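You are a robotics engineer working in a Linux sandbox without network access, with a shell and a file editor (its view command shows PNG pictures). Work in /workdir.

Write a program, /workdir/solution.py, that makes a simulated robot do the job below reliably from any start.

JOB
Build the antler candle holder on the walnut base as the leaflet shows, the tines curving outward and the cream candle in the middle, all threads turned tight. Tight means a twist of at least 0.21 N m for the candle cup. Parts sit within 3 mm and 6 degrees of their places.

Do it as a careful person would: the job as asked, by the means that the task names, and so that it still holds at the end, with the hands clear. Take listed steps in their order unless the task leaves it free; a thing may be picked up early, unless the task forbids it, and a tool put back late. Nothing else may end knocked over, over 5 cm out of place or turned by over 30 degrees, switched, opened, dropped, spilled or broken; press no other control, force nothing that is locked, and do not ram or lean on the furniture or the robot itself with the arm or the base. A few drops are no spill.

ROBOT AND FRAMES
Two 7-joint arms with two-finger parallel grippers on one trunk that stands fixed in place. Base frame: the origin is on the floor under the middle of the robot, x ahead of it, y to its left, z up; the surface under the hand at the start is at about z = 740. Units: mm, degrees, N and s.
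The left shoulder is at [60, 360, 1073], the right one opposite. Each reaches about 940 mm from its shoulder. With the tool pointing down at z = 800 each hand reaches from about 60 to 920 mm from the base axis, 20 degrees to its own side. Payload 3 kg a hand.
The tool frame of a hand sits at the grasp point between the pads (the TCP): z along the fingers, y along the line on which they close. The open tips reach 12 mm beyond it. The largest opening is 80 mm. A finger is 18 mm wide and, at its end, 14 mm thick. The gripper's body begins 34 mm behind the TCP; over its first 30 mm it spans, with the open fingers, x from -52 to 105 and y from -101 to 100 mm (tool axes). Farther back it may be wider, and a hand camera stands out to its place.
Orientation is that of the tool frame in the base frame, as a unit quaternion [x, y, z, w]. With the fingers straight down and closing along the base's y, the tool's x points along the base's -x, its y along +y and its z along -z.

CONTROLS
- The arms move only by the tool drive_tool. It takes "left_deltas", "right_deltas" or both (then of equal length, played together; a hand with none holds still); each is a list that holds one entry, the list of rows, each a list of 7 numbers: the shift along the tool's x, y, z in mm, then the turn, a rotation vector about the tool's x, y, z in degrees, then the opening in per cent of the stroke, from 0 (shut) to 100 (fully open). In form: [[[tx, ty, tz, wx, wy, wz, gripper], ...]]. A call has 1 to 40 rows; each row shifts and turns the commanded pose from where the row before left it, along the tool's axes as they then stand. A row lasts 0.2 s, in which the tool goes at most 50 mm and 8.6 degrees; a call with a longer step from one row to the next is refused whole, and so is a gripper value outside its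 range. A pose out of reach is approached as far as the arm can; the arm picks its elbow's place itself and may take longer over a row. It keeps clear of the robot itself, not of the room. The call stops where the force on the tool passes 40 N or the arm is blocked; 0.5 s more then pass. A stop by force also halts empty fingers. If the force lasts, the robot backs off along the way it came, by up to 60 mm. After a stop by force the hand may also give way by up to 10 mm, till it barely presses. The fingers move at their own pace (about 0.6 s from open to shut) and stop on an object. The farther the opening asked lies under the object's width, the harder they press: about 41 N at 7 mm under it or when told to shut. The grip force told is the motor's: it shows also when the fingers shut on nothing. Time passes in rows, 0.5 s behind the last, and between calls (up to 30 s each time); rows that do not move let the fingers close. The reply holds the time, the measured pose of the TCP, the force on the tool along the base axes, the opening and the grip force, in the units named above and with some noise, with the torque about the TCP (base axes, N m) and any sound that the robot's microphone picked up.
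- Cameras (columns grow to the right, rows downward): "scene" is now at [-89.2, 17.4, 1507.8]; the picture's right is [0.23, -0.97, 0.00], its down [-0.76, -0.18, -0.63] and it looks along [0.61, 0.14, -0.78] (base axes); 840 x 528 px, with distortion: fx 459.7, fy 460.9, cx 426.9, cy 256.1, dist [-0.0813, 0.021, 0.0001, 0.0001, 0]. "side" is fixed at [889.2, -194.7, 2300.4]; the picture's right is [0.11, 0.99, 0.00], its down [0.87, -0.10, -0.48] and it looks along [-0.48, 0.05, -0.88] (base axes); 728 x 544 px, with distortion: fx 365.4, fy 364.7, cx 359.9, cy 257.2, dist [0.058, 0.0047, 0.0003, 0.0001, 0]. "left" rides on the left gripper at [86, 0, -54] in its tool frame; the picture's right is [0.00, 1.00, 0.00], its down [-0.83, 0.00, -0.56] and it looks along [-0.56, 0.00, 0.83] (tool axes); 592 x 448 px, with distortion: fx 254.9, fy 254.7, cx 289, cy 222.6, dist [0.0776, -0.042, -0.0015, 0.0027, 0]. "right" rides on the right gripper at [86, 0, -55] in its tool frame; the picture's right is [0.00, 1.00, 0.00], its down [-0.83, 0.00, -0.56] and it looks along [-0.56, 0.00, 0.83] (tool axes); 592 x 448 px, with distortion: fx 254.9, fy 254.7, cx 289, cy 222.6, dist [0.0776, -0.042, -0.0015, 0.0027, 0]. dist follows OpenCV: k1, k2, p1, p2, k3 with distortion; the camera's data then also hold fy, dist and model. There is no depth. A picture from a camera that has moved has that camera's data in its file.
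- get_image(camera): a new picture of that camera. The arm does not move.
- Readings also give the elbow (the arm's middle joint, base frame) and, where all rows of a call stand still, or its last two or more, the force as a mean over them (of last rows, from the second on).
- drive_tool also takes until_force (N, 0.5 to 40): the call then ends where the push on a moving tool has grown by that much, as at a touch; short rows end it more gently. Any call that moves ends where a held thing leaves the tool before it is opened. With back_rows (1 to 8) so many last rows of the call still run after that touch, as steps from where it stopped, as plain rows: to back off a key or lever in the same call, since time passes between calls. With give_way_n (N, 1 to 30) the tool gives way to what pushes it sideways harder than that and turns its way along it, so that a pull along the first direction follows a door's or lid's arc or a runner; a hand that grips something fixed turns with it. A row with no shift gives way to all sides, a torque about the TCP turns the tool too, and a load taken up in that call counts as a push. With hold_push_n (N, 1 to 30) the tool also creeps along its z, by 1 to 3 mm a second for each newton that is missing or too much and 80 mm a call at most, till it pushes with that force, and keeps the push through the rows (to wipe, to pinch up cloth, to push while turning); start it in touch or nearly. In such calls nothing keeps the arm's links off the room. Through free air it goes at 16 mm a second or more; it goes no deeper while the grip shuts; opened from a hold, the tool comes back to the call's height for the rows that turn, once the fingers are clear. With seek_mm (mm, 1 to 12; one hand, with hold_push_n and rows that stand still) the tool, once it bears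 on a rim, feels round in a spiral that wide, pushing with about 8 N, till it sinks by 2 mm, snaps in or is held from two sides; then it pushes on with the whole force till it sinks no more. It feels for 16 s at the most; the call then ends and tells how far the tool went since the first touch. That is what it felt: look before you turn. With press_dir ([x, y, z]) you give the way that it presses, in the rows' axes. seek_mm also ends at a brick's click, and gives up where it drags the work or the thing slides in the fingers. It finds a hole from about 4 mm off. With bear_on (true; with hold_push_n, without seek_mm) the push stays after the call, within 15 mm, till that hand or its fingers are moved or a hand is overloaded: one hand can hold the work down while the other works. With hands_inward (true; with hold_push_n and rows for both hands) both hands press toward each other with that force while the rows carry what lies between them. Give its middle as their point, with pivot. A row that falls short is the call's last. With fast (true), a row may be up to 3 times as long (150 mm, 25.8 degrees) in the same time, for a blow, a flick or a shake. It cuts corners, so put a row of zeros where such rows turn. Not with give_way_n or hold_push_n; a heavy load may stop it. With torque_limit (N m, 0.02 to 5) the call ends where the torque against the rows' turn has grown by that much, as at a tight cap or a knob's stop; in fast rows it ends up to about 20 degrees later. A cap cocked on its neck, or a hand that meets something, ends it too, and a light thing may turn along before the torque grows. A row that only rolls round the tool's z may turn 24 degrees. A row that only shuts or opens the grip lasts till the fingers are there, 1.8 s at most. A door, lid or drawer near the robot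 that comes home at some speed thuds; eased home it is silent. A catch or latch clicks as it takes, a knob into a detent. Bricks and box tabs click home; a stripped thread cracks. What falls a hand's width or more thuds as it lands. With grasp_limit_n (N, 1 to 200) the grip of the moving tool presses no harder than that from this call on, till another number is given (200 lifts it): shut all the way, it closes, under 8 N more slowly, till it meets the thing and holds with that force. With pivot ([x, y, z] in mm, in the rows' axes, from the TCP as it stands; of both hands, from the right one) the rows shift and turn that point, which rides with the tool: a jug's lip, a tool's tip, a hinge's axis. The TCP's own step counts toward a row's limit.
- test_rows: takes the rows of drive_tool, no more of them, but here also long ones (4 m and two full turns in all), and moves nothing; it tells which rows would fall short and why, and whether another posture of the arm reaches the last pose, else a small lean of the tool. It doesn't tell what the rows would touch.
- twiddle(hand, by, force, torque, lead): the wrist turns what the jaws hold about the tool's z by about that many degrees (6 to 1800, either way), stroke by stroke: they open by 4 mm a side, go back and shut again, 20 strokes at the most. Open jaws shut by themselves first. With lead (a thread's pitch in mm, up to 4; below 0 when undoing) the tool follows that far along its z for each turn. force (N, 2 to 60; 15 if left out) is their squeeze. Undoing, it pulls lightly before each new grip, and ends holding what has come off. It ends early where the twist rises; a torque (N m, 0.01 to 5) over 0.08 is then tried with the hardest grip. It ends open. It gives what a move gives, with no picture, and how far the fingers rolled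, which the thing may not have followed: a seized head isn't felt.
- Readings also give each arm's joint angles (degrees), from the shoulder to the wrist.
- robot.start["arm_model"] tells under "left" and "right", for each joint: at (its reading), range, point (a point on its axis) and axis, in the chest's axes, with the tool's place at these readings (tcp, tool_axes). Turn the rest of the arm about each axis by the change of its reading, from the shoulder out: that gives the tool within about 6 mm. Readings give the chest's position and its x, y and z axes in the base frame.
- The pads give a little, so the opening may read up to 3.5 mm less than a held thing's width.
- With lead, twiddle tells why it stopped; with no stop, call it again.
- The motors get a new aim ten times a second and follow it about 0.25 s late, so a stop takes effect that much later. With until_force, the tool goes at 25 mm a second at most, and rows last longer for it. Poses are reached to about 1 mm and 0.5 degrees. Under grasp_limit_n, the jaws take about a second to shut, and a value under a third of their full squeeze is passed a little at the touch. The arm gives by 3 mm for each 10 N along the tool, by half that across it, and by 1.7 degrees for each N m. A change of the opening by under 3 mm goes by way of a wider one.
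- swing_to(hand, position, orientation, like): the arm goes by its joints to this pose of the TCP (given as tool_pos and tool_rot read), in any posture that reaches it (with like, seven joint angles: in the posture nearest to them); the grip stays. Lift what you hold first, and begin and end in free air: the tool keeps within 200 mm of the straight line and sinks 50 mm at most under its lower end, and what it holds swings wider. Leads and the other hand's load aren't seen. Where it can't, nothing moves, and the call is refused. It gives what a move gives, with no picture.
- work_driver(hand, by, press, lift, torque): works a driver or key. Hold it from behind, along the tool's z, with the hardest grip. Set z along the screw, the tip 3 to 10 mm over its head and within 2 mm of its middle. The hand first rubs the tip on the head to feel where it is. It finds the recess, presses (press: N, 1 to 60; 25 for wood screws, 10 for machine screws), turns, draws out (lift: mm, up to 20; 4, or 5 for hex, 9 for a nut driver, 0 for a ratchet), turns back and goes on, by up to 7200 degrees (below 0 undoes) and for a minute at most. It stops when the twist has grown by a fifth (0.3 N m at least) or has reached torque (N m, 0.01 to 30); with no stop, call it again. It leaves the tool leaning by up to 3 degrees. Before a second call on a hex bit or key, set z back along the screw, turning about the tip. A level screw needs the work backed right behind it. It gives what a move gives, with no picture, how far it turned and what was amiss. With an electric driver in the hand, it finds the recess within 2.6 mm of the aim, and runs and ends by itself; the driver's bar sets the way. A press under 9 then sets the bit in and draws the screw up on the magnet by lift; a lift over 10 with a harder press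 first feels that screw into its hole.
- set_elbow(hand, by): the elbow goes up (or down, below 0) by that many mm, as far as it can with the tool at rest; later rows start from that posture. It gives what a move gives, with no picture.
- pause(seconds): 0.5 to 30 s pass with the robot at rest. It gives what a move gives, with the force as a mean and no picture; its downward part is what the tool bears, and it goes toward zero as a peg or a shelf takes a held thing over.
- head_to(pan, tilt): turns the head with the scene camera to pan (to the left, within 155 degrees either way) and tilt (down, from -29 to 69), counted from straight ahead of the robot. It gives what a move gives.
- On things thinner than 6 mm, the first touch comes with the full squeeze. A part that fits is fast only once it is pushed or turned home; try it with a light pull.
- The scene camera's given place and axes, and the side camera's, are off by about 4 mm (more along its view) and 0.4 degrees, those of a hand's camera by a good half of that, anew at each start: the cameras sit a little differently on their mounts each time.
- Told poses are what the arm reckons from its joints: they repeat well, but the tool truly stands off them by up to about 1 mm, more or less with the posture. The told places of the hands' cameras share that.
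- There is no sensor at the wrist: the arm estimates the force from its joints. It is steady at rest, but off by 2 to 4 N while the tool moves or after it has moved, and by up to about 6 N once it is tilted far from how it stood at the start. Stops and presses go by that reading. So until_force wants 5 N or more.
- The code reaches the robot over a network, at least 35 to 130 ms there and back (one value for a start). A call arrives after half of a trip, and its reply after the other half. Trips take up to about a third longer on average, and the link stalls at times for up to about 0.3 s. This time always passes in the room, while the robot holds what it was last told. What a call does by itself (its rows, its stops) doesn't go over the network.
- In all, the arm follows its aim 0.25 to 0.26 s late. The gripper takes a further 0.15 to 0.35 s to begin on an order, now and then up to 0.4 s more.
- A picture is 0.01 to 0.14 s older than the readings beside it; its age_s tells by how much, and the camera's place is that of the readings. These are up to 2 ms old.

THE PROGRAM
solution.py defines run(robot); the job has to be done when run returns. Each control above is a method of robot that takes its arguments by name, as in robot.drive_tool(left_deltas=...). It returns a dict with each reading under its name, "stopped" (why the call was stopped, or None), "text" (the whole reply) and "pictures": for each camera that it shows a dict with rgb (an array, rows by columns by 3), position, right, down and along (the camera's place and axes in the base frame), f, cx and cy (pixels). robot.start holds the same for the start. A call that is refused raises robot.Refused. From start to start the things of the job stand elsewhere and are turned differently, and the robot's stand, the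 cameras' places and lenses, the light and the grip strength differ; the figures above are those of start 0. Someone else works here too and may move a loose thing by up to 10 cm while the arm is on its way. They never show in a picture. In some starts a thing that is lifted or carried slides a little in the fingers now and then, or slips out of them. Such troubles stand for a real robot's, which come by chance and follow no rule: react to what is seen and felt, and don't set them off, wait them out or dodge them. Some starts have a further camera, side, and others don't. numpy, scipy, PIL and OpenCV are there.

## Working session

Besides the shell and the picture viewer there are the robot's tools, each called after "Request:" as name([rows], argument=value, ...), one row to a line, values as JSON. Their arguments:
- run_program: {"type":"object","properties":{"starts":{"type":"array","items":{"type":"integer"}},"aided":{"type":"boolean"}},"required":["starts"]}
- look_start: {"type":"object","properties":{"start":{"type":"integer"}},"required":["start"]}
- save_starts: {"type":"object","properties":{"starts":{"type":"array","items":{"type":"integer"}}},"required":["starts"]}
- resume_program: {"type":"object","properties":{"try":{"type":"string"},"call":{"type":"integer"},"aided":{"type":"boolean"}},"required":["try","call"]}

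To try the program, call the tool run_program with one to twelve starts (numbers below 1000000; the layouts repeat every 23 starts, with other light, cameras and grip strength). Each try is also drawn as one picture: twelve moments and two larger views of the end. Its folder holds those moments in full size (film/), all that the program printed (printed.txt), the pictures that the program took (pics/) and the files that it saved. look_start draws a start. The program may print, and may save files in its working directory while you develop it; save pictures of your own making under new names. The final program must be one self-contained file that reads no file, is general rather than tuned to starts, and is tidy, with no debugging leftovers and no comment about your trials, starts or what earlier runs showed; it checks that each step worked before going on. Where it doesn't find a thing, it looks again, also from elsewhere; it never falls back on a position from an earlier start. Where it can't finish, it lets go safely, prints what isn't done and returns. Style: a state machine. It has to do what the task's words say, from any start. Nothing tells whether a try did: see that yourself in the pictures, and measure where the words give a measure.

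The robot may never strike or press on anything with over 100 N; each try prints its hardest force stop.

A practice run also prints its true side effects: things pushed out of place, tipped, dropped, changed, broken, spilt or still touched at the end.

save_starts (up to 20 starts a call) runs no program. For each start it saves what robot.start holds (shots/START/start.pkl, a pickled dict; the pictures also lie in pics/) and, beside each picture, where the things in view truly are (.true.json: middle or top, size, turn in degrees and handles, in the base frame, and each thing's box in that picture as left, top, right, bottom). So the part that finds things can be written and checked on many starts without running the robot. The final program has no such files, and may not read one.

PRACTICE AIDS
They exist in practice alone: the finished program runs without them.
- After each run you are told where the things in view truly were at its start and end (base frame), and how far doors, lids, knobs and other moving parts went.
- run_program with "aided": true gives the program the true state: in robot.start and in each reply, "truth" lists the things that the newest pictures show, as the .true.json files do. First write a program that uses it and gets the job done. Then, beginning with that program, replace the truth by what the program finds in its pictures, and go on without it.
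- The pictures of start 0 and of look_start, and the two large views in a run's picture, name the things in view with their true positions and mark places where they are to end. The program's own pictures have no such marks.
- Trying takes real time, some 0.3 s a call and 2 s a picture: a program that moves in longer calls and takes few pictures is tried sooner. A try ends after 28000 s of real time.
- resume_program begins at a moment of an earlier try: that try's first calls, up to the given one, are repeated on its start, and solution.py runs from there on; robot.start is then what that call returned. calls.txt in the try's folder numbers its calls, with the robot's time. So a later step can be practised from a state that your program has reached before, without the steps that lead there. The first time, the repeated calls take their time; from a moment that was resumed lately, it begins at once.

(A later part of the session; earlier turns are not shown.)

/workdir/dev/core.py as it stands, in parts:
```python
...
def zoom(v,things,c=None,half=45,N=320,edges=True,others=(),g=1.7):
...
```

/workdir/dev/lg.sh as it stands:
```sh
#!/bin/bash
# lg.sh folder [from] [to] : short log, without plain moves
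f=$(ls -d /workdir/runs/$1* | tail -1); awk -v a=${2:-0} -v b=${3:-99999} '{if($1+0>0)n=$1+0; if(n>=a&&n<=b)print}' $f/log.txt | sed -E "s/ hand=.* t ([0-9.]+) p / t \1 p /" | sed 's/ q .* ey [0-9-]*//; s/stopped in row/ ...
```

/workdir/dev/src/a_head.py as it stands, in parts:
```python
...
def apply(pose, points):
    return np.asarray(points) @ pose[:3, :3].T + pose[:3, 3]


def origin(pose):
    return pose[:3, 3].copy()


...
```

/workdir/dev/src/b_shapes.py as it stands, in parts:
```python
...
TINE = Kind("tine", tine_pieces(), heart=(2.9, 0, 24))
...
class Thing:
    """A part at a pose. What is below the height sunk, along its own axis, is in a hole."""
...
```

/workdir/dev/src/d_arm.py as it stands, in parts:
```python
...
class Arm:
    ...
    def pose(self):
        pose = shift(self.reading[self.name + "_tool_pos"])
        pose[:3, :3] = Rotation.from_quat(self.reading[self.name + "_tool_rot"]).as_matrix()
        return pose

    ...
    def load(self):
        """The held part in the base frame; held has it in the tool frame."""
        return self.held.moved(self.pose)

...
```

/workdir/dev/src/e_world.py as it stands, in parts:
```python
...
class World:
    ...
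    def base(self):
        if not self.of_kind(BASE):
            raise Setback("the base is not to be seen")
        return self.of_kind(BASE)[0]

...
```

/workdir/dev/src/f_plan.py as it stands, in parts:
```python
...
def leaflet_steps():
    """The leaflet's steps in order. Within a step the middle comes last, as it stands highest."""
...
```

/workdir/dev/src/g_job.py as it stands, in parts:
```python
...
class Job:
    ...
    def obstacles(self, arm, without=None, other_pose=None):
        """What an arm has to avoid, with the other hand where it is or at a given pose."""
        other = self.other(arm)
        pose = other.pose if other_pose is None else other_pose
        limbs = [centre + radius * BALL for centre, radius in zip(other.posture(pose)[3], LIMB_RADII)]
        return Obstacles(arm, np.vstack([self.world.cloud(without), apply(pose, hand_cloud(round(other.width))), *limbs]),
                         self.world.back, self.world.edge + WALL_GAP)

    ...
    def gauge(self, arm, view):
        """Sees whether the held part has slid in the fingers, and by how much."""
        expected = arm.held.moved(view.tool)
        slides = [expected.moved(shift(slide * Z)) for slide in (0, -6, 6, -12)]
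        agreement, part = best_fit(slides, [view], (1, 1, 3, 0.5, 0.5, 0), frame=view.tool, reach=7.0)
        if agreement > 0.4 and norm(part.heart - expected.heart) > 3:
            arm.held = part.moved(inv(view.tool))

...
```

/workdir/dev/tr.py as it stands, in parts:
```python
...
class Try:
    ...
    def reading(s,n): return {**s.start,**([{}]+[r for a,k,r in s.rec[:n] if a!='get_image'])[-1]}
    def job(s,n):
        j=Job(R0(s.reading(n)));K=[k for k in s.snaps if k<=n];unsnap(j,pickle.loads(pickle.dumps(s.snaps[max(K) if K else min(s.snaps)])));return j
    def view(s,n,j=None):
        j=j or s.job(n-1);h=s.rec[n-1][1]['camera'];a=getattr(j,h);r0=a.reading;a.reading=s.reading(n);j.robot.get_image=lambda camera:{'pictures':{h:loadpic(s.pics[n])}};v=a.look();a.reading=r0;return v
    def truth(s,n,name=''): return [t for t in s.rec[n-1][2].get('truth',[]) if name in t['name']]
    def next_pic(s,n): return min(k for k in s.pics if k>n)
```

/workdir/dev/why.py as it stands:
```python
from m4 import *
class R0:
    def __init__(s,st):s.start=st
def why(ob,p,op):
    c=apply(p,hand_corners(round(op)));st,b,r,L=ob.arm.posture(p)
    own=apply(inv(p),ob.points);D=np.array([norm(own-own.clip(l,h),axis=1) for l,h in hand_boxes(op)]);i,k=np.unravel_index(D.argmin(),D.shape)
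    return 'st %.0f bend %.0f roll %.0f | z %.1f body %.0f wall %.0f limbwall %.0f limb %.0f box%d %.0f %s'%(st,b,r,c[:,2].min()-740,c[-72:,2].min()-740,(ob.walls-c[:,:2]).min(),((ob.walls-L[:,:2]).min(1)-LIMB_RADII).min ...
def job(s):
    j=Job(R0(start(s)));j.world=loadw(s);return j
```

```bash
cd /workdir/dev; f(){ ./lg.sh $1 $2 $3 all | grep -v '^ fit\|== ch\|pic' | cut -c1-130; echo; }; f 017_start7 87 98; f 017_start8 152 162; f 017_start20 156 158; f 017_start22 163 169
cat > /tmp/q.py <<'EOF'
import sys;sys.path.insert(0,'/workdir/dev')
from tr import *
from why import why
for s,n in((4,163),(9,103),(7,94),(8,159)):
    T=Try('017_start%d'%s);j=T.job(n);ob=j.obstacles(j.right);r=T.reading(n)
    print(s,why(ob,j.right.pose,40));print('  R',origin(j.right.pose),j.right.pose[:3,2],r['right_joint angles'],'\n  L',origin(j.left.pose),j.left.pose[:3,2],j.left.pose[:3,0],r['left_joint angles'])
EOF
python /tmp/q.py
```

```text
87 l swi 0 t 194.8 p [551.1 33.8 929.5] F [2 -1 0] w 79.7 0
89 l swi 0 t 198.0 p [550.9 34.2 930. ] F [1 -2 1] w 79.7 0
 best tine #1 0.24 moved [0.2 -4. -2.4] turn [-1.1 -0.6 0.6]
91 l 1 t 200.4 p [550.9 34.1 929.9] F [2 -2 1] w 27.9 0
92 l 4 t 201.8 p [550. 19.4 915.6] F [0 -3 2] w 27.9 0
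93 l 2 t 202.8 p [550.3 19.6 915.8] F [0 -3 1] w 27.9 0
94 l 8 until_for=9.0 t 204.8 p [552.7 5.5 902. ] F [0 0 0] w 27.9 0 STOP 7 (left hand): force changed by as much as was asked
!! Setback('the left hand met something on the way to the tine')
== recover left 3 tine call 94 real 415
95 r 4 t 206.4 p [560.5 -43. 913.2] F [0 -1 -4] w 16.7 29
== set_down left 3 tine call 95 real 418
96 l 4 t 208.2 p [551.2 4.5 939.7] F [1 0 1] w 27.9 0
97 l swi 0 t 210.9 p [439.7 422.7 999.9] F [0 0 0] w 27.9 0
98 r swi 0 t 214.0 p [406.9 147.8 816.7] F [8 -7 24] w 16.7 29
!! Setback('an arm fell short of its goal')
== recover left 3 tine call 98 real 432
== set_down left 3 tine call 98 real 432

152 l swi 0 t 304.1 p [624.6 -74.9 1072.3] F [1 -1 -3] w 80.0 0
154 l swi 0 t 308.1 p [624.2 -75.1 1072.8] F [1 0 -2] w 80.0 0
 best tine #0 0.27 moved [-0.6 0.8 -0.4] turn [1. 0.3 -0.2]
156 l 1 t 310.4 p [624.2 -75. 1072.7] F [1 0 -2] w 27.8 0
157 l 4 t 311.7 p [626.9 -80.7 1060.6] F [0 2 1] w 27.8 0
158 l 2 t 312.7 p [627.4 -80.8 1060.2] F [-1 2 2] w 28.0 1
159 l 9 until_for=9.0 t 314.0 p [628.6 -82.6 1057.8] F [1 0 0] w 27.8 0 STOP 3 (left hand): force changed by as much as was asked
!! Setback('the left hand met something on the way to the tine')
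== recover left 2 tine call 159 real 576
160 r 4 t 315.4 p [640.1 -120.9 1028.8] F [-7 -3 -12] w 16.4 42
!! Setback('an arm fell short of its goal')
== recover left 2 tine call 160 real 578
161 r 4 t 316.8 p [638.1 -123.5 1073.3] F [-17 -10 -10] w 16.8 44
== set_down left 2 tine call 161 real 581
162 l 7 t 318.4 p [616.9 -72.9 1061.7] F [0 -1 0] w 27.8 0 heard: thud, thud STOP 4 (right hand): force passed its limit at 40 N (
!! Setback('STOP 4 (right hand): force passed its limit at 40 N (the readings are from after the stop)
== recover left 2 tine call 162 real 584

156 l 2 t 304.8 p [582.6 203.4 863.4] F [1 0 0] w 12.4 29
157 l 18 until_for=6.0 t 308.1 p [582.3 203. 848.2] F [1 0 1] w 12.4 29 STOP 14 (left hand): force changed by as much as was asked
158 l 5 until_for=18.0 t 309.7 p [582.1 203.6 833.6] F [0 0 2] w 12.4 29
!! Setback('the tine does not go home')
== recover left 2 tine call 158 real 572

 best tine #0 0.50 moved [-0.4 0.6 -0.2] turn [-1. 0. 0.1]
164 l 4 t 333.6 p [652. 242.5 853.1] F [-2 -3 1] w 12.5 22
165 l 18 until_for=6.0 t 338.0 p [653.2 242.1 831.9] F [0 -4 1] w 12.5 21 STOP 18 (left hand): force changed by as much as was ask
166 l 4 until_for=18.0 t 339.4 p [654.4 241.5 830.6] F [-2 -4 16] w 12.8 20
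167 l 1 t 341.2 p [654.6 241.4 830.6] F [0 -4 0] w 26.7 0
168 l 5 t 343.0 p [657.4 241.9 867.2] F [-2 -3 -1] w 26.7 0
 best tine #0 0.30 moved [-0.4 -0.6 1.3] turn [0. -0. 1.7]
!! Setback('the tine is not in its seat')
== recover left 2 tine call 169 real 639
== survey left 2 tine call 169 real 639

4 st 376 bend 43 roll -105 | z 160.5 body 160 wall 501 limbwall 553 limb 120 box11 41 [ 471.    3. 1050.]
  R [479.4 -20.5 965.1] [ 0.    0.87 -0.5 ] [-53.9, 47.8, 87.6, 142.8, 47.6, 9.6, -116.1] 
  L [472.8  66.2 961.7] [ 0.01 -0.53 -0.85] [-0.99  0.12 -0.08] [32.9, -1.5, -1.2, 142.0, 55.0, 33.2, -21.7]
9 st 442 bend 42 roll -110 | z 144.9 body 145 wall 371 limbwall 423 limb 121 box11 41 [551. -45. 996.]
  R [559.9 -90.1 919.4] [ 0.    0.71 -0.71] [-53.0, 48.6, 72.9, 134.3, -4.8, 18.7, -77.1] 
  L [552.5  -7.2 893.7] [ 0.   -0.74 -0.68] [-0.99  0.09 -0.1 ] [26.0, 22.6, 5.1, 121.2, 80.0, 38.2, -45.3]
7 st 461 bend 37 roll -109 | z 94.1 body 94 wall 372 limbwall 423 limb 64 box11 26 [552. -13. 933.]
  R [560.4 -43.4 868. ] [-0.01  0.7  -0.71] [19.1, 23.6, 7.3, 123.2, 75.2, 38.1, -128.8] 
  L [552.7   5.5 902. ] [ 0.04 -0.74 -0.67] [-0.99  0.06 -0.13] [24.5, 20.4, 5.8, 123.4, 82.7, 37.3, -48.0]
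8 st 511 bend 62 roll -116 | z 182.7 body 183 wall 339 limbwall 391 limb 87 box11 32 [ 649. -105. 1062.]
  R [ 641.2 -122.8  986.1] [-0.    0.86 -0.51] [6.5, 19.6, 3.3, 114.2, 71.6, 62.2, -126.1] 
  L [ 628.6  -82.6 1057.8] [ 0.19 -0.38 -0.9 ] [ 0.52  0.82 -0.23] [31.1, 20.7, 5.9, 99.9, 14.9, 37.9, -93.7]
```

```bash
cd /workdir/dev; cat > n11.py <<'EOF'
from tr import *
C=(TINE.corners.min(0)+TINE.corners.max(0))/2
ims=[];O=[]
for f in sorted(glob.glob('/workdir/runs/'+sys.argv[1])):
  T=Try(os.path.basename(f))
  for n0,S in T.snaps.items():
    if S['state']!='HAND_OVER':continue
    j=T.job(n0);a=T.next_pic(n0);b=T.next_pic(a);pk=max(k for k in T.pics if k<n0);r=j.right
    if T.rec[a-1][1]['camera']!='left':continue
    g=[i+1 for i in range(pk,n0) if 'grasp_limit_n' in T.rec[i][1]][0];r.reading=T.reading(g);c=apply(r.load.pose,C);x0=min(T.truth(pk,'tine'),key=lambda x:norm(c-x['centre']));d0=(x0['centre']-c)@r.pose[:3,:3];w0=r.width;z0=r.pose[2,3]
    r.reading=T.reading(a);t=r.load;c=apply(t.pose,C);x=min(T.truth(a,'tine'),key=lambda x:norm(c-x['centre']));d=(x['centre']-c)@r.pose[:3,:3]
    bad=norm(d)>6
    O.append((bad,d0[0],'%s%s:%d pick dx %.1f z %.1f w %.1f %.1f %.1f F%d d %s'%('**'*int(bad),f[-2:].strip('t'),n0,d0[0],z0,w0,T.reading(n0)['right_gripper_width'],r.width,r.reading['right_gripper_force'],d.round().astype(int))))
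    if bad: ims.append(np.vstack([zoom(T.view(n,j),[t],half=70,N=300) for n in(a,b)]))
for b,_,o in sorted(O):print(o)
cv2.imwrite('../v/a.png',np.hstack(ims)[...,::-1])
EOF
python n11.py '01[67]*' | paste - - | cut -c1-170
```

```text
22:146 pick dx -0.3 z 752.3 w 16.8 16.8 16.5 F20 d [ 1 -1  0]	8:23 pick dx -0.3 z 753.4 w 16.3 16.3 16.3 F43 d [ 0 -1  0]
4:104 pick dx -0.3 z 752.7 w 16.2 16.2 16.2 F31 d [0 0 0]	20:89 pick dx -0.1 z 752.8 w 16.4 16.4 16.4 F29 d [0 0 0]
9:92 pick dx -0.0 z 753.2 w 16.4 16.4 16.4 F33 d [ 1 -2  1]	0:23 pick dx 0.0 z 754.3 w 16.5 16.5 16.5 F41 d [-1 -1  1]
20:43 pick dx 0.1 z 752.4 w 16.4 16.4 16.4 F28 d [0 0 1]	22:265 pick dx 0.2 z 753.5 w 16.5 16.5 16.5 F21 d [0 0 0]
22:214 pick dx 0.4 z 754.5 w 16.8 16.8 16.8 F21 d [-1 -1  0]	4:23 pick dx 0.4 z 753.4 w 16.5 16.5 16.5 F30 d [ 0  0 -1]
17:416 pick dx 0.4 z 753.5 w 16.7 16.7 16.7 F19 d [-1 -1  0]	22:40 pick dx 0.4 z 753.8 w 16.8 16.8 16.8 F21 d [ 0 -1  0]
4:58 pick dx 0.5 z 753.2 w 16.5 16.5 16.5 F30 d [ 0 -1  0]	5:492 pick dx 0.5 z 753.8 w 16.8 16.8 16.8 F20 d [-1 -1  0]
10:446 pick dx 0.5 z 753.0 w 16.3 16.3 16.3 F44 d [0 0 1]	17:464 pick dx 0.6 z 753.1 w 16.7 16.7 16.7 F20 d [-1 -1  0]
10:513 pick dx 0.6 z 753.5 w 16.3 16.3 16.3 F45 d [0 0 0]	5:378 pick dx 0.6 z 753.7 w 16.8 16.8 16.7 F20 d [ 0 -1  0]
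8:67 pick dx 0.6 z 753.4 w 16.4 16.6 16.6 F42 d [ 1 -2  4]	21:41 pick dx 0.7 z 752.7 w 16.4 16.4 16.4 F40 d [0 0 0]
5:539 pick dx 0.7 z 753.6 w 16.7 16.7 16.7 F21 d [0 0 0]	4:152 pick dx 0.7 z 752.7 w 16.5 16.5 16.5 F31 d [-1  1  1]
21:121 pick dx 0.7 z 753.8 w 16.4 16.6 16.4 F40 d [1 0 1]	0:77 pick dx 0.7 z 753.8 w 16.5 16.5 16.5 F41 d [ 0 -1 -1]
3:586 pick dx 0.8 z 752.4 w 16.5 16.5 16.5 F28 d [ 1 -1  0]	9:40 pick dx 0.8 z 754.0 w 16.4 16.4 16.4 F33 d [ 1 -1  0]
10:361 pick dx 0.9 z 752.9 w 16.3 16.3 16.3 F45 d [0 0 0]	7:37 pick dx 0.9 z 753.3 w 16.7 16.7 16.7 F28 d [0 0 0]
0:173 pick dx 0.9 z 754.0 w 16.5 16.5 16.5 F41 d [0 0 0]	7:179 pick dx 1.1 z 753.8 w 16.7 16.7 16.7 F28 d [0 0 0]
3:479 pick dx 1.1 z 753.1 w 16.5 16.5 16.5 F27 d [-1 -1  0]	20:136 pick dx 1.1 z 753.4 w 16.4 16.4 16.7 F29 d [1 0 1]
20:206 pick dx 1.4 z 753.2 w 16.4 16.4 16.4 F28 d [0 1 0]	2:394 pick dx 1.6 z 754.0 w 16.6 16.6 16.4 F27 d [ 2 -1 -1]
7:234 pick dx 1.8 z 753.0 w 16.5 16.4 16.4 F28 d [1 0 0]	3:718 pick dx 2.1 z 752.9 w 16.5 16.5 16.5 F27 d [2 1 0]
0:124 pick dx 2.1 z 753.3 w 16.2 16.2 16.5 F40 d [1 1 1]	5:414 pick dx 2.2 z 753.6 w 16.7 16.7 16.7 F21 d [ 2 -1  0]
22:88 pick dx 3.0 z 753.2 w 16.8 16.8 16.5 F21 d [ 1 -1  0]	5:575 pick dx 3.0 z 753.4 w 16.7 16.7 16.7 F21 d [ 2 -1  0]
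7:131 pick dx 3.2 z 753.4 w 16.7 16.7 16.7 F28 d [ 3 -1  1]	2:523 pick dx 3.5 z 752.9 w 16.4 16.4 16.4 F27 d [ 3 -1  0]
10:397 pick dx 3.7 z 753.2 w 16.3 16.3 16.3 F44 d [4 0 0]	8:104 pick dx 4.1 z 753.7 w 16.4 16.4 16.4 F42 d [ 5 -1  0]
**8:150 pick dx -2.9 z 753.1 w 16.3 16.3 16.3 F42 d [-2  4  8]	**7:85 pick dx 1.1 z 753.3 w 16.7 16.7 16.7 F29 d [ 2 -2 13]
**2:358 pick dx 1.1 z 752.7 w 16.6 16.4 16.4 F27 d [ 5 -2 20]	
```

View /workdir/v/a.png

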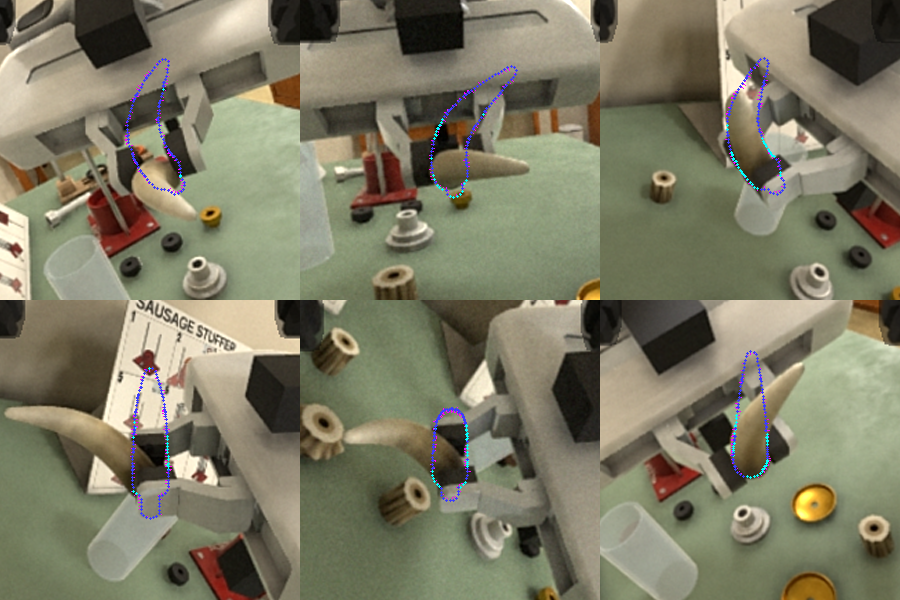

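```bash
cd /workdir/dev; grep -E '^(15[1-3]|16[23]) r' ../runs/017_start4/log.txt | cut -c1-150;  grep -E '^(9[2-3]|10[23]) r' ../runs/017_start9/log.txt | cut -c1-150; for s in 0 4 7 8 9 20 21 22; do awk '/^== /{st=$2} st=="mount"&&/best tine/{printf "%s %s|",$3,$4}' ../runs/017_start$s/log.txt;  awk '/^== /{st=$2} st=="check"&&/best tine/{printf " c%s %s|",$3,$4} st=="mount"&&/until_for=6/{printf "p"}' ../runs/017_start$s/log.txt; echo; done; grep -h '^==' ../runs/017_start21/log.txt | awk '{d=$NF-p; if(d>60)printf "%s:%d ",q,d; p=$NF;q=$2}'
cat > n12.py <<'EOF'
from tr import *
ims=[]
T=Try('017_start20');n=max(k for k in T.snaps if k<156);j=T.job(n);a=T.next_pic(n);j.left.reading=T.reading(a);v=T.view(a,j);ims.append(zoom(v,[j.left.load],half=60,N=400));j.gauge(j.left,v);ims.append(zoom(v,[j.left.load],half=60,N=400))
T=Try('017_start22');j=T.job(169);v=T.view(169,j);w=j.world;ims.append(zoom(v,[w.base,Thing(TINE,w.base.pose@leaflet_steps()[13].pose,0)],c=(650,242,800),half=60,N=400));print(T.truth(169,'tine'))
cv2.imwrite('../v/a.png',np.hstack(ims)[...,::-1])
EOF
python n12.py | grep -o "'centre[^}]*tilt': [0-9]*" | sed "s/'size[^]]*],//"
```

```text
151 r dri 1 grasp_lim=200 t 305.2 p [413.8  -0.4 752.7] F [0 1 2] Tz -0.06 w 16.5 31 q 38 30 6 133 -10 17 23 ey -211
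152 r dri 5 t 306.7 p [413.7  -1.  808.4] F [ 0  1 -1] Tz 0.06 w 16.5 31 q 36 22 8 136 -8 23 21 ey -237
153 r dri 26 t 313.6 p [479.6  40.  929.9] F [1 1 2] Tz 0.11 w 16.5 31 q -38 56 80 136 47 0 -118 ey -465
162 r dri 1 t 328.3 p [479.7  39.9 929.8] F [1 1 2] Tz 0.16 w 40.6 0 q -38 56 80 136 47 0 -118 ey -465
163 r dri 5 t 329.9 p [479.4 -20.5 965.1] F [0 1 1] Tz 0.12 w 40.6 0 q -54 48 88 143 48 10 -116 ey -502
92 r dri 5 t 187.0 p [ 468.  -113.7  807.9] F [ 0  0 -2] Tz 0.02 w 16.4 34 q 23 19 7 141 -6 20 66 ey -280
93 r dri 30 t 194.4 p [559.9 -39.9 870.2] F [0 0 1] Tz -0.33 w 16.4 34 q -39 53 64 130 -5 12 -76 ey -475
102 r dri 1 t 211.3 p [559.9 -40.1 870. ] F [ 1 -1  1] Tz -0.26 w 40.3 0 q -39 53 64 130 -5 12 -76 ey -475
103 r dri 5 t 212.9 p [559.9 -90.1 919.4] F [ 1 -1  2] Tz -0.23 w 40.3 0 q -53 49 73 134 -5 19 -77 ey -515
#0 0.59|#0 0.60|#0 0.80|#0 0.55|ppp c#0 0.46|p c#0 0.85|p c#0 0.90|ppppp c#0 0.81|
#0 0.59|#0 0.58|#0 0.82|pp c#0 0.34|p c#0 0.93|p c#0 0.90|
#0 0.57|#0 0.61|#0 0.53|#1 0.83|p c#0 0.47|p c#0 0.85|ppp c#0 0.54|p c#0 0.74|
#0 0.57|#0 0.75|p c#0 0.42|p c#0 0.70|
#0 0.48|pp c#0 0.34|
#0 0.52|#0 0.81|#3 0.47|#0 0.69|p c#0 0.57|p c#0 0.71|ppp c#0 0.62|
#0 0.75|#1 0.58|p c#0 0.86|p c#0 0.75|
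#0 0.50|#0 0.49|#0 0.50|#1 0.35|#0 0.78|p c#0 0.63|ppppp c#0 0.84|p c#0 0.30|ppppppppppp
wake:125 survey:71 seek:292 seek:269 seek:356 seek:420 seek:391 seek:366 seek:352 seek:342 seek:300 survey:69 seek:349 seek:352 seek:339 seek:315 'centre': [654.0, 241.0, 809.0],  'yaw': -91.0, 'tilt': 0
'centre': [571.0, 144.0, 809.0],  'yaw': 87.0, 'tilt': 0
'centre': [649.0, 141.0, 809.0],  'yaw': -93.0, 'tilt': 0
'centre': [857.0, 504.0, 746.0],  'yaw': 38.0, 'tilt': 92
```

View /workdir/v/a.png

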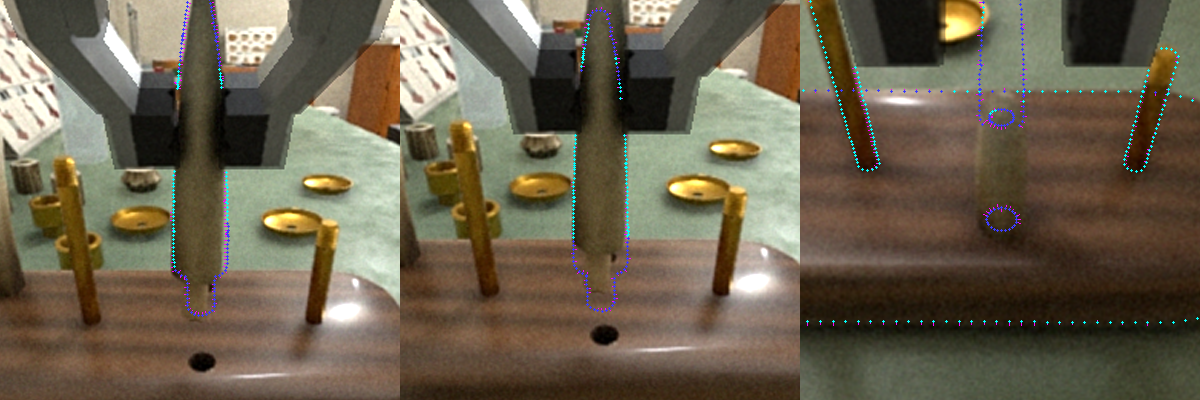

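```bash
cd /workdir; ls; ls dev dev/src; wc -l dev/src/*; cat dev/mk.sh; cat dev/cfg.json; cat dev/t_full.py; cat dev/tap.py
```

```text
dev
pics
runs
shots
solution.py
start0
v
dev:
ba.py
cfg.json
chk.py
chk2.py
core.py
core0.py
e1.py
e2.py
e3.py
e4.py
e5.py
e6.py
ed.py
geo.py
lg.sh
m1.py
m10.py
m2.py
m3.py
m4.py
m5.py
m6.py
m7.py
m8.py
m9.py
mk.sh
mont.py
n1.py
n10.py
n11.py
n12.py
n2.py
n3.py
n4.py
n5.py
n6.py
n7.py
n8.py
n9.py
replay.py
src
t_far.py
t_full.py
t_survey.py
t_swing.py
tap.py
tr.py
why.py
xlib.py

dev/src:
a_head.py
b_shapes.py
c_vision.py
d_arm.py
e_world.py
f_plan.py
g_job.py
  117 dev/src/a_head.py
  120 dev/src/b_shapes.py
  287 dev/src/c_vision.py
  403 dev/src/d_arm.py
  190 dev/src/e_world.py
  228 dev/src/f_plan.py
  539 dev/src/g_job.py
 1884 total
#!/bin/bash
cd /workdir; cat dev/src/*.py > solution.py
if [ $# -gt 0 ]; then cat dev/tap.py >> solution.py; for f in "$@"; do cat dev/t_$f.py >> solution.py; done; fi
python -c "import ast;ast.parse(open('solution.py').read())" && wc -l solution.py
{"only":[10,11,12,13],"most":4}

import json,sys
KN={k.name:k for k in KIT}
def pack(t): return t and (t.kind.name,t.pose,t.sunk)
def unpack(t): return t and Thing(KN[t[0]],t[1],t[2])
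def snap(j,state):
    w=dict(j.world.__dict__);w['standing']=[pack(t) for t in w['standing']];w['built']=[pack(t) for t in w['built']]
    w['leaflets']=[(t.kind.corners[:,0].min(),j.world.back,(t.kind.corners[:,1].min(),t.kind.corners[:,1].max())) for t in w['leaflets']];w['places']=w['places'] if w['places'] is None else w['places'][[0,-1],[0,-1]]
    return dict(w=w,n=len(j.seats),state=state,arms=[(a.mount,a.table_tone,a.camera_offsets[:],pack(a.held),a.held_width,a.opening,a.aim) for a in(j.left,j.right)])
def unsnap(j,S):
    w=j.world;w.__dict__.update(S['w']);w.standing=[unpack(t) for t in w.standing];w.built=[unpack(t) for t in w.built];w.leaflets=[leaflet(*l) for l in w.leaflets]
    a,b=w.places;w.places=grid(np.arange(a[0],b[0]+1,CELL),np.arange(a[1],b[1]+1,CELL),TABLE)
    j.seats=j.seats[len(j.seats)-S['n']:]
    for a,x in zip((j.left,j.right),S['arms']): a.mount,a.table_tone,a.camera_offsets,h,a.held_width,a.opening,a.aim=x;a.held=unpack(h)
def spy(name):
    f=globals()[name]
    def g(thing,*a,**k):
        p=thing.pose.copy();h=thing.heart;r=f(thing,*a,**k)
        if sys._getframe(1).f_code.co_name not in('search','locate','best_fit','<genexpr>'): log('   ',name,thing.kind.name,'%.2f'%r,'at',thing.heart,'moved',thing.heart-h,'turn',turn_of(thing.pose@inv(p)))
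        return r
    globals()[name]=g
spy('fit');spy('locate')
_bf=best_fit
def best_fit(G,*a,**k):
    p=G[0].pose.copy();h=G[0].heart;r,t=_bf(G,*a,**k);log('    best',t.kind.name,'#%d %.2f'%(G.index(t),r),'moved',t.heart-h,'turn',turn_of(t.pose@inv(p)));return r,t
SB=[]
class Quit(BaseException):pass
def run(robot):
    cfg=json.load(open('/workdir/dev/cfg.json'));S=None
    if 'arm_model' not in robot.start or robot.start['t']>0:
        st,rec=pickle.load(open(cfg['from']+'/rec.pkl','rb'));S=pickle.load(open(cfg['from']+'/snaps.pkl','rb'))[cfg['call']]
    robot=Tap(robot)
    if S: robot.start=robot.last={**st,**[r for n,k,r in rec[:cfg['call']] if n!='get_image'][-1]};robot.n=cfg['call'];robot.rec=rec[:cfg['call']]
    j=Job(robot);snaps={};t00=time.time()
    if cfg.get('only'): j.seats=[s for i,s in enumerate(j.seats) if i in cfg['only']]
    if S: unsnap(j,S);j.views=[None]*(S['state']!='SEEK');j.wake=lambda:State[S['state']]
    def wrap_state(name):
        f=getattr(j,name)
        def g():
            log('==',name,'left',len(j.seats),j.seats[0].kind.name if j.seats else '','call',robot.n,'real %.0f'%(time.time()-t00))
            if name in('choose','mount','hand_over','screw','finish','seek','recover','set_down','inspect'): snaps[robot.n]=snap(j,name.upper())
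            if name=='recover' and len(SB)>=cfg.get('most',99) or os.path.exists('/workdir/dev/STOP'): raise Quit
            try: nx=f()
            except Exception as e: log('!!',repr(e));SB.append(e);print('call',robot.n,end=' ');raise
            if name=='choose' and nx.name in('PICK','DRAG'):
                g=j.grasp;log('    chose',g.thing.kind.name,g.thing.heart,j.arm.name,j.purpose.name,'lean %.0f open %.0f'%(angle(g.pose[:3,2],-Z),g.opening))
            return nx
        setattr(j,name,g)
    for s in State:
        if s is not State.END: wrap_state(s.name.lower())
    try: j.run()
    except Quit: print('quit, left',len(j.seats))
    except Exception: print(traceback.format_exc()[-900:])
    print('real %.0f'%(time.time()-t00))
    pickle.dump((robot.start if not S else st,robot.rec),open('rec.pkl','wb'));pickle.dump(snaps,open('snaps.pkl','wb'))

# ===== development wrapper
import pickle,time,traceback,os
np.set_printoptions(suppress=True,precision=1,linewidth=200)
def log(*a):
    with open('log.txt','a') as f: print(*a,file=f)
class Tap:
    def __init__(s,robot): s._r=robot;s.start=robot.start;s.Refused=robot.Refused;s.n=0;s.rec=[];s.truth=None;s.t=0;s.last=robot.start
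    def __getattr__(s,name):
        if name.startswith('_'): raise AttributeError(name)
        def call(**k):
            r=getattr(s._r,name)(**k);s.n+=1;s.rec.append((name,k,{a:b for a,b in r.items() if a!='pictures'}))
            if name=='get_image': s.truth=r.get('truth');log(s.n,'pic',k['camera']);return r
            s.t=r['t'];s.last=r
            extra=[l[:110] for l in r['text'].split('\n') if not l.startswith(('left_','right_','left joints','right joints','chest','head','t:','stops so'))]
            for h in('left','right'):
                if h+'_deltas' in k or k.get('hand')==h or (name=='pause' and h=='left'):
                    log(s.n,h[0],name[:3],len(k.get(h+'_deltas',[[]])[0]),*['%s=%s'%(a[:9],b) for a,b in k.items() if 'deltas' not in a and name!='swing_to'],'t',r['t'],'p',np.array(r[h+'_tool_pos']),'F',np.round(r[h+'_contact_force']).astype(int),'Tz',r[h+'_torque'][2],'w',r[h+'_gripper_width'],round(r[h+'_gripper_force']),'q',*np.round(r[h+'_joint angles']).astype(int),'ey',round(r[h+'_elbow'][1]),*extra)
            return r
        return call
```

```bash
cd /workdir; cat dev/src/a_head.py dev/src/b_shapes.py
```

```text
"""Builds the antler candle holder on the walnut base, in the leaflet's order.

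The left arm assembles. The right arm brings parts that are out of the left arm's reach and
hands it the tines, which lie flat and have to be stood up. Everything is found with the two
hand cameras by fitting simple models of the parts to the pictures. The state machine is the
class Job at the end of the file.

Units are mm, degrees and N. A pose is a 4 x 4 matrix.
"""
import enum
import functools
import itertools
from dataclasses import dataclass

import cv2
import numpy as np
from numpy.linalg import inv, norm
from scipy import ndimage
from scipy.optimize import least_squares
from scipy.spatial import ConvexHull, cKDTree
from scipy.spatial.transform import Rotation

# ----------------------------------------------------------------------------- geometry

X, Y, Z = np.eye(3)
TABLE = 740.0


def shift(offset):
    pose = np.eye(4)
    pose[:3, 3] = offset
    return pose


def turn(vector):
    """The pose that turns about a vector by as many degrees as the vector is long."""
    pose = np.eye(4)
    pose[:3, :3] = cv2.Rodrigues(np.radians(np.asarray(vector, float)))[0]
    return pose


def turn_of(pose):
    return Rotation.from_matrix(pose[:3, :3]).as_rotvec(degrees=True)


def unit(vector):
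    return vector / np.sqrt((vector * vector).sum(-1, keepdims=True) + 1e-18)


def angle(a, b):
    return np.degrees(np.arctan2(norm(np.cross(a, b)), np.dot(a, b)))


def heading(vector):
    return np.degrees(np.arctan2(vector[1], vector[0]))


def wrap(degrees):
    return (degrees + 180) % 360 - 180


def tip_over(a, b):
    """The shortest turn that takes direction a to direction b."""
    axis = np.cross(a, b)
    return turn(angle(a, b) * (unit(axis) if norm(axis) > 1e-9 else X))


def about(point, turning):
    """The same turn, made about a point."""
    return shift(point) @ turning @ shift(-np.asarray(point))


def apply(pose, points):
    return np.asarray(points) @ pose[:3, :3].T + pose[:3, 3]


def origin(pose):
    return pose[:3, 3].copy()


def ring(radius, z, count=24):
    a = np.linspace(0, 2 * np.pi, count, endpoint=False)
    return np.c_[radius * np.cos(a), radius * np.sin(a), np.full(count, float(z))]


def lathe(*profile):
    """Corners of a convex round body from its (radius, height) pairs."""
    return np.vstack([ring(radius, z) for radius, z in profile])


def board(length, width, *profile):
    """Corners of a rounded board; the profile is that of its corners, widest first."""
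    half = np.array([length, width, 0]) / 2 - profile[0][0] * (X + Y)
    return np.vstack([lathe(*profile) + half * (a, b, 0) for a in (-1, 1) for b in (-1, 1)])


def box(xs, ys, zs):
    return np.array(list(itertools.product(xs, ys, zs)), float)


def grid(xs, ys, z):
    """Points of a level grid, as an array of rows by columns by 3."""
    return np.stack([*np.meshgrid(xs, ys, indexing="ij"), np.full((len(xs), len(ys)), z)], -1)


def skin(corners, spacing=4.0):
    """Points spread over the surface of a convex body."""
    points = []
    for a, b, c in corners[ConvexHull(corners).simplices]:
        steps = np.linspace(0, 1, int(max(norm(b - a), norm(c - a)) / spacing * 1.5) + 2)
        u, v = (g.reshape(-1, 1) for g in np.meshgrid(steps, steps))
        points.append((a + u * (b - a) + v * (c - a))[(u + v).ravel() < 1.001])
    points = np.vstack(points)
    return points[np.unique(np.round(points / spacing), axis=0, return_index=True)[1]]


DOWN = turn(180 * Y)


# ----------------------------------------------------------------------------- the parts

class Kind:
    """The shape of a kind of part, with z along its axis as it is mounted.

    pieces are convex bodies as (colour, corners). marks are circles that face up and are darker
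    inside, as (centre, radius). heart is a point well inside, width what the jaws read on it.
    """

    def __init__(self, name, pieces, heart, marks=(), width=0.0, spacing=4.0):
        self.name, self.pieces, self.marks, self.width = name, pieces, marks, width
        self.heart = np.array(heart, float)
        self.colour = pieces[0][0]
        self.corners = np.vstack([corners for _, corners in pieces])
        self.cloud = np.vstack([skin(corners, spacing) for _, corners in pieces])
        self.faces = [ConvexHull(corners).equations for _, corners in pieces]
        self.height = self.corners[:, 2].max()
        self.radius = norm(self.corners - self.heart, axis=1).max()


STUDS = np.array([(-100, 0, 87), (100, 0, 87), (0, 0, 113.0)])
HOLES = box((-50, 50), (-27, 27), (40,))
PEG_LENGTH = 18.0
# Along the tine from its shoulder to its tip: outward, up, radius.
TINE_LINE = np.array([(0, 0, 9.0), (0.6, 12, 8.8), (2.2, 24, 8.1), (5.4, 36, 7.3), (10.1, 47, 6.3),
                      (16.6, 57, 5.0), (24.2, 66, 3.4), (30.9, 73.4, 1.6)])


def tine_section(height):
    """The pose of the tine's cross-section at a height over its shoulder, and its radius."""
    out, up, radius = TINE_LINE.T
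    slope = np.interp(height, up, np.r_[0, np.gradient(out, up)[1:]])
    centre = np.interp(height, up, out) * X + height * Z
    thickness = np.interp(height, up, radius) if height >= 0 else 4.8
    return shift(centre) @ turn(np.degrees(np.arctan(slope)) * Y), thickness


def tine_pieces():
    rings = [apply(pose, ring(r, 0, 16)) for pose, r in map(tine_section, TINE_LINE[:, 1])]
    body = [("bone", np.vstack(pair)) for pair in zip(rings, rings[1:])]
    return body + [("bone", lathe((3.9, -PEG_LENGTH), (4.8, 1 - PEG_LENGTH), (4.8, 0)))]


def candle(name, colour):
    return Kind(name, [(colour, lathe((10, 0), (10.8, 1), (10.8, 67), (7.5, 73), (2, 77)))],
                heart=45 * Z, width=21.3)


BASE = Kind("base",
            [("wood", board(291, 95.8, (31.5, 7), (31.5, 35), (30, 38.5), (29.4, 2.1), (26.5, 40), (24.5, 0)))]
            + [("brass", lathe((3.9, 40), (3.9, top - 1), (3, top)) + x * X) for x, _, top in STUDS],
            heart=(20, 0, 38), marks=[(hole, 5.1) for hole in HOLES])
RACK = Kind("rack", [("wood", board(216, 116, (3, 0), (3, 26)))], heart=24 * Z)
CROWN = Kind("crown", [("bone", lathe((18, 0), (23, 10), (16.5, 26)))], heart=15 * Z,
             marks=[(26.3 * Z, 4.4), (26.3 * Z, 9.6)], width=45)
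SLEEVE = Kind("sleeve", [("bone", lathe((15, 0), (15, 34)))], heart=20 * Z,
              marks=[(34.3 * Z, 4.4), (34.3 * Z, 9.2)], width=29.7)
PAN = Kind("pan", [("brass", lathe((21, 0), (24.5, 3), (28, 11)))], heart=(12, 0, 5),
           marks=[(2 * Z, 4.2)], width=54.5)
CUP = Kind("cup", [("brass", lathe((14, 11), (14, 30))), ("brass", lathe((15, 30), (15, 32))),
                   ("brass", lathe((9.5, 0), (9.5, 11)))],
           heart=21 * Z, marks=[(32 * Z, 11.8)], width=29)
TINE = Kind("tine", tine_pieces(), heart=(2.9, 0, 24))
RED, CREAM = candle("red candle", "red"), candle("cream candle", "cream")


@dataclass(eq=False)
class Thing:
    """A part at a pose. What is below the height sunk, along its own axis, is in a hole."""

    kind: Kind
    pose: np.ndarray
    sunk: float = -np.inf

    @property
    def heart(self):
        return apply(self.pose, self.kind.heart)

    @property
    def axis(self):
        return self.pose[:3, 2]

    @property
    def cloud(self):
        return apply(self.pose, self.kind.cloud)

    @property
    def pieces(self):
        return [apply(self.pose, corners) for _, corners in self.kind.pieces]

    def moved(self, motion):
        return Thing(self.kind, motion @ self.pose, self.sunk)

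    def pieces_before(self, point, eye):
        """The pieces that can come between the eye and what lies round a point."""
        own_point, own_eye = apply(inv(self.pose), [point, eye])
        for corners, faces in zip(self.pieces, self.kind.faces):
            facing = faces[np.argmax(faces @ np.r_[own_point, 1]), :3]
            if corners[:, 2].min() > point[2] or facing @ (own_eye - own_point) < 0:
                yield corners

    def overlap(self, other):
        """The share of this thing that coincides with the other."""
        if norm(self.heart - other.heart) > 200:
            return 0.0
        return np.mean(cKDTree(other.cloud).query(self.cloud[::3])[0] < 5)


def laid(kind, tilt, yaws, floor=TABLE, sunk=-np.inf):
    """A part resting on a floor with its heart over the origin, at each of several yaws."""
    things = [Thing(kind, turn(yaw * Z) @ tilt, sunk) for yaw in yaws]
    return [t.moved(shift(np.r_[-t.heart[:2], floor - apply(t.pose, kind.corners)[:, 2].min()]))
            for t in things]


def tine_lying(roll):
    """How a tine lies on the table, rolled by some degrees from lying on its back."""
    return turn((93.9 + 14.1 * np.cos(np.radians(roll))) * X) @ turn((90 + roll) * Z)
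```

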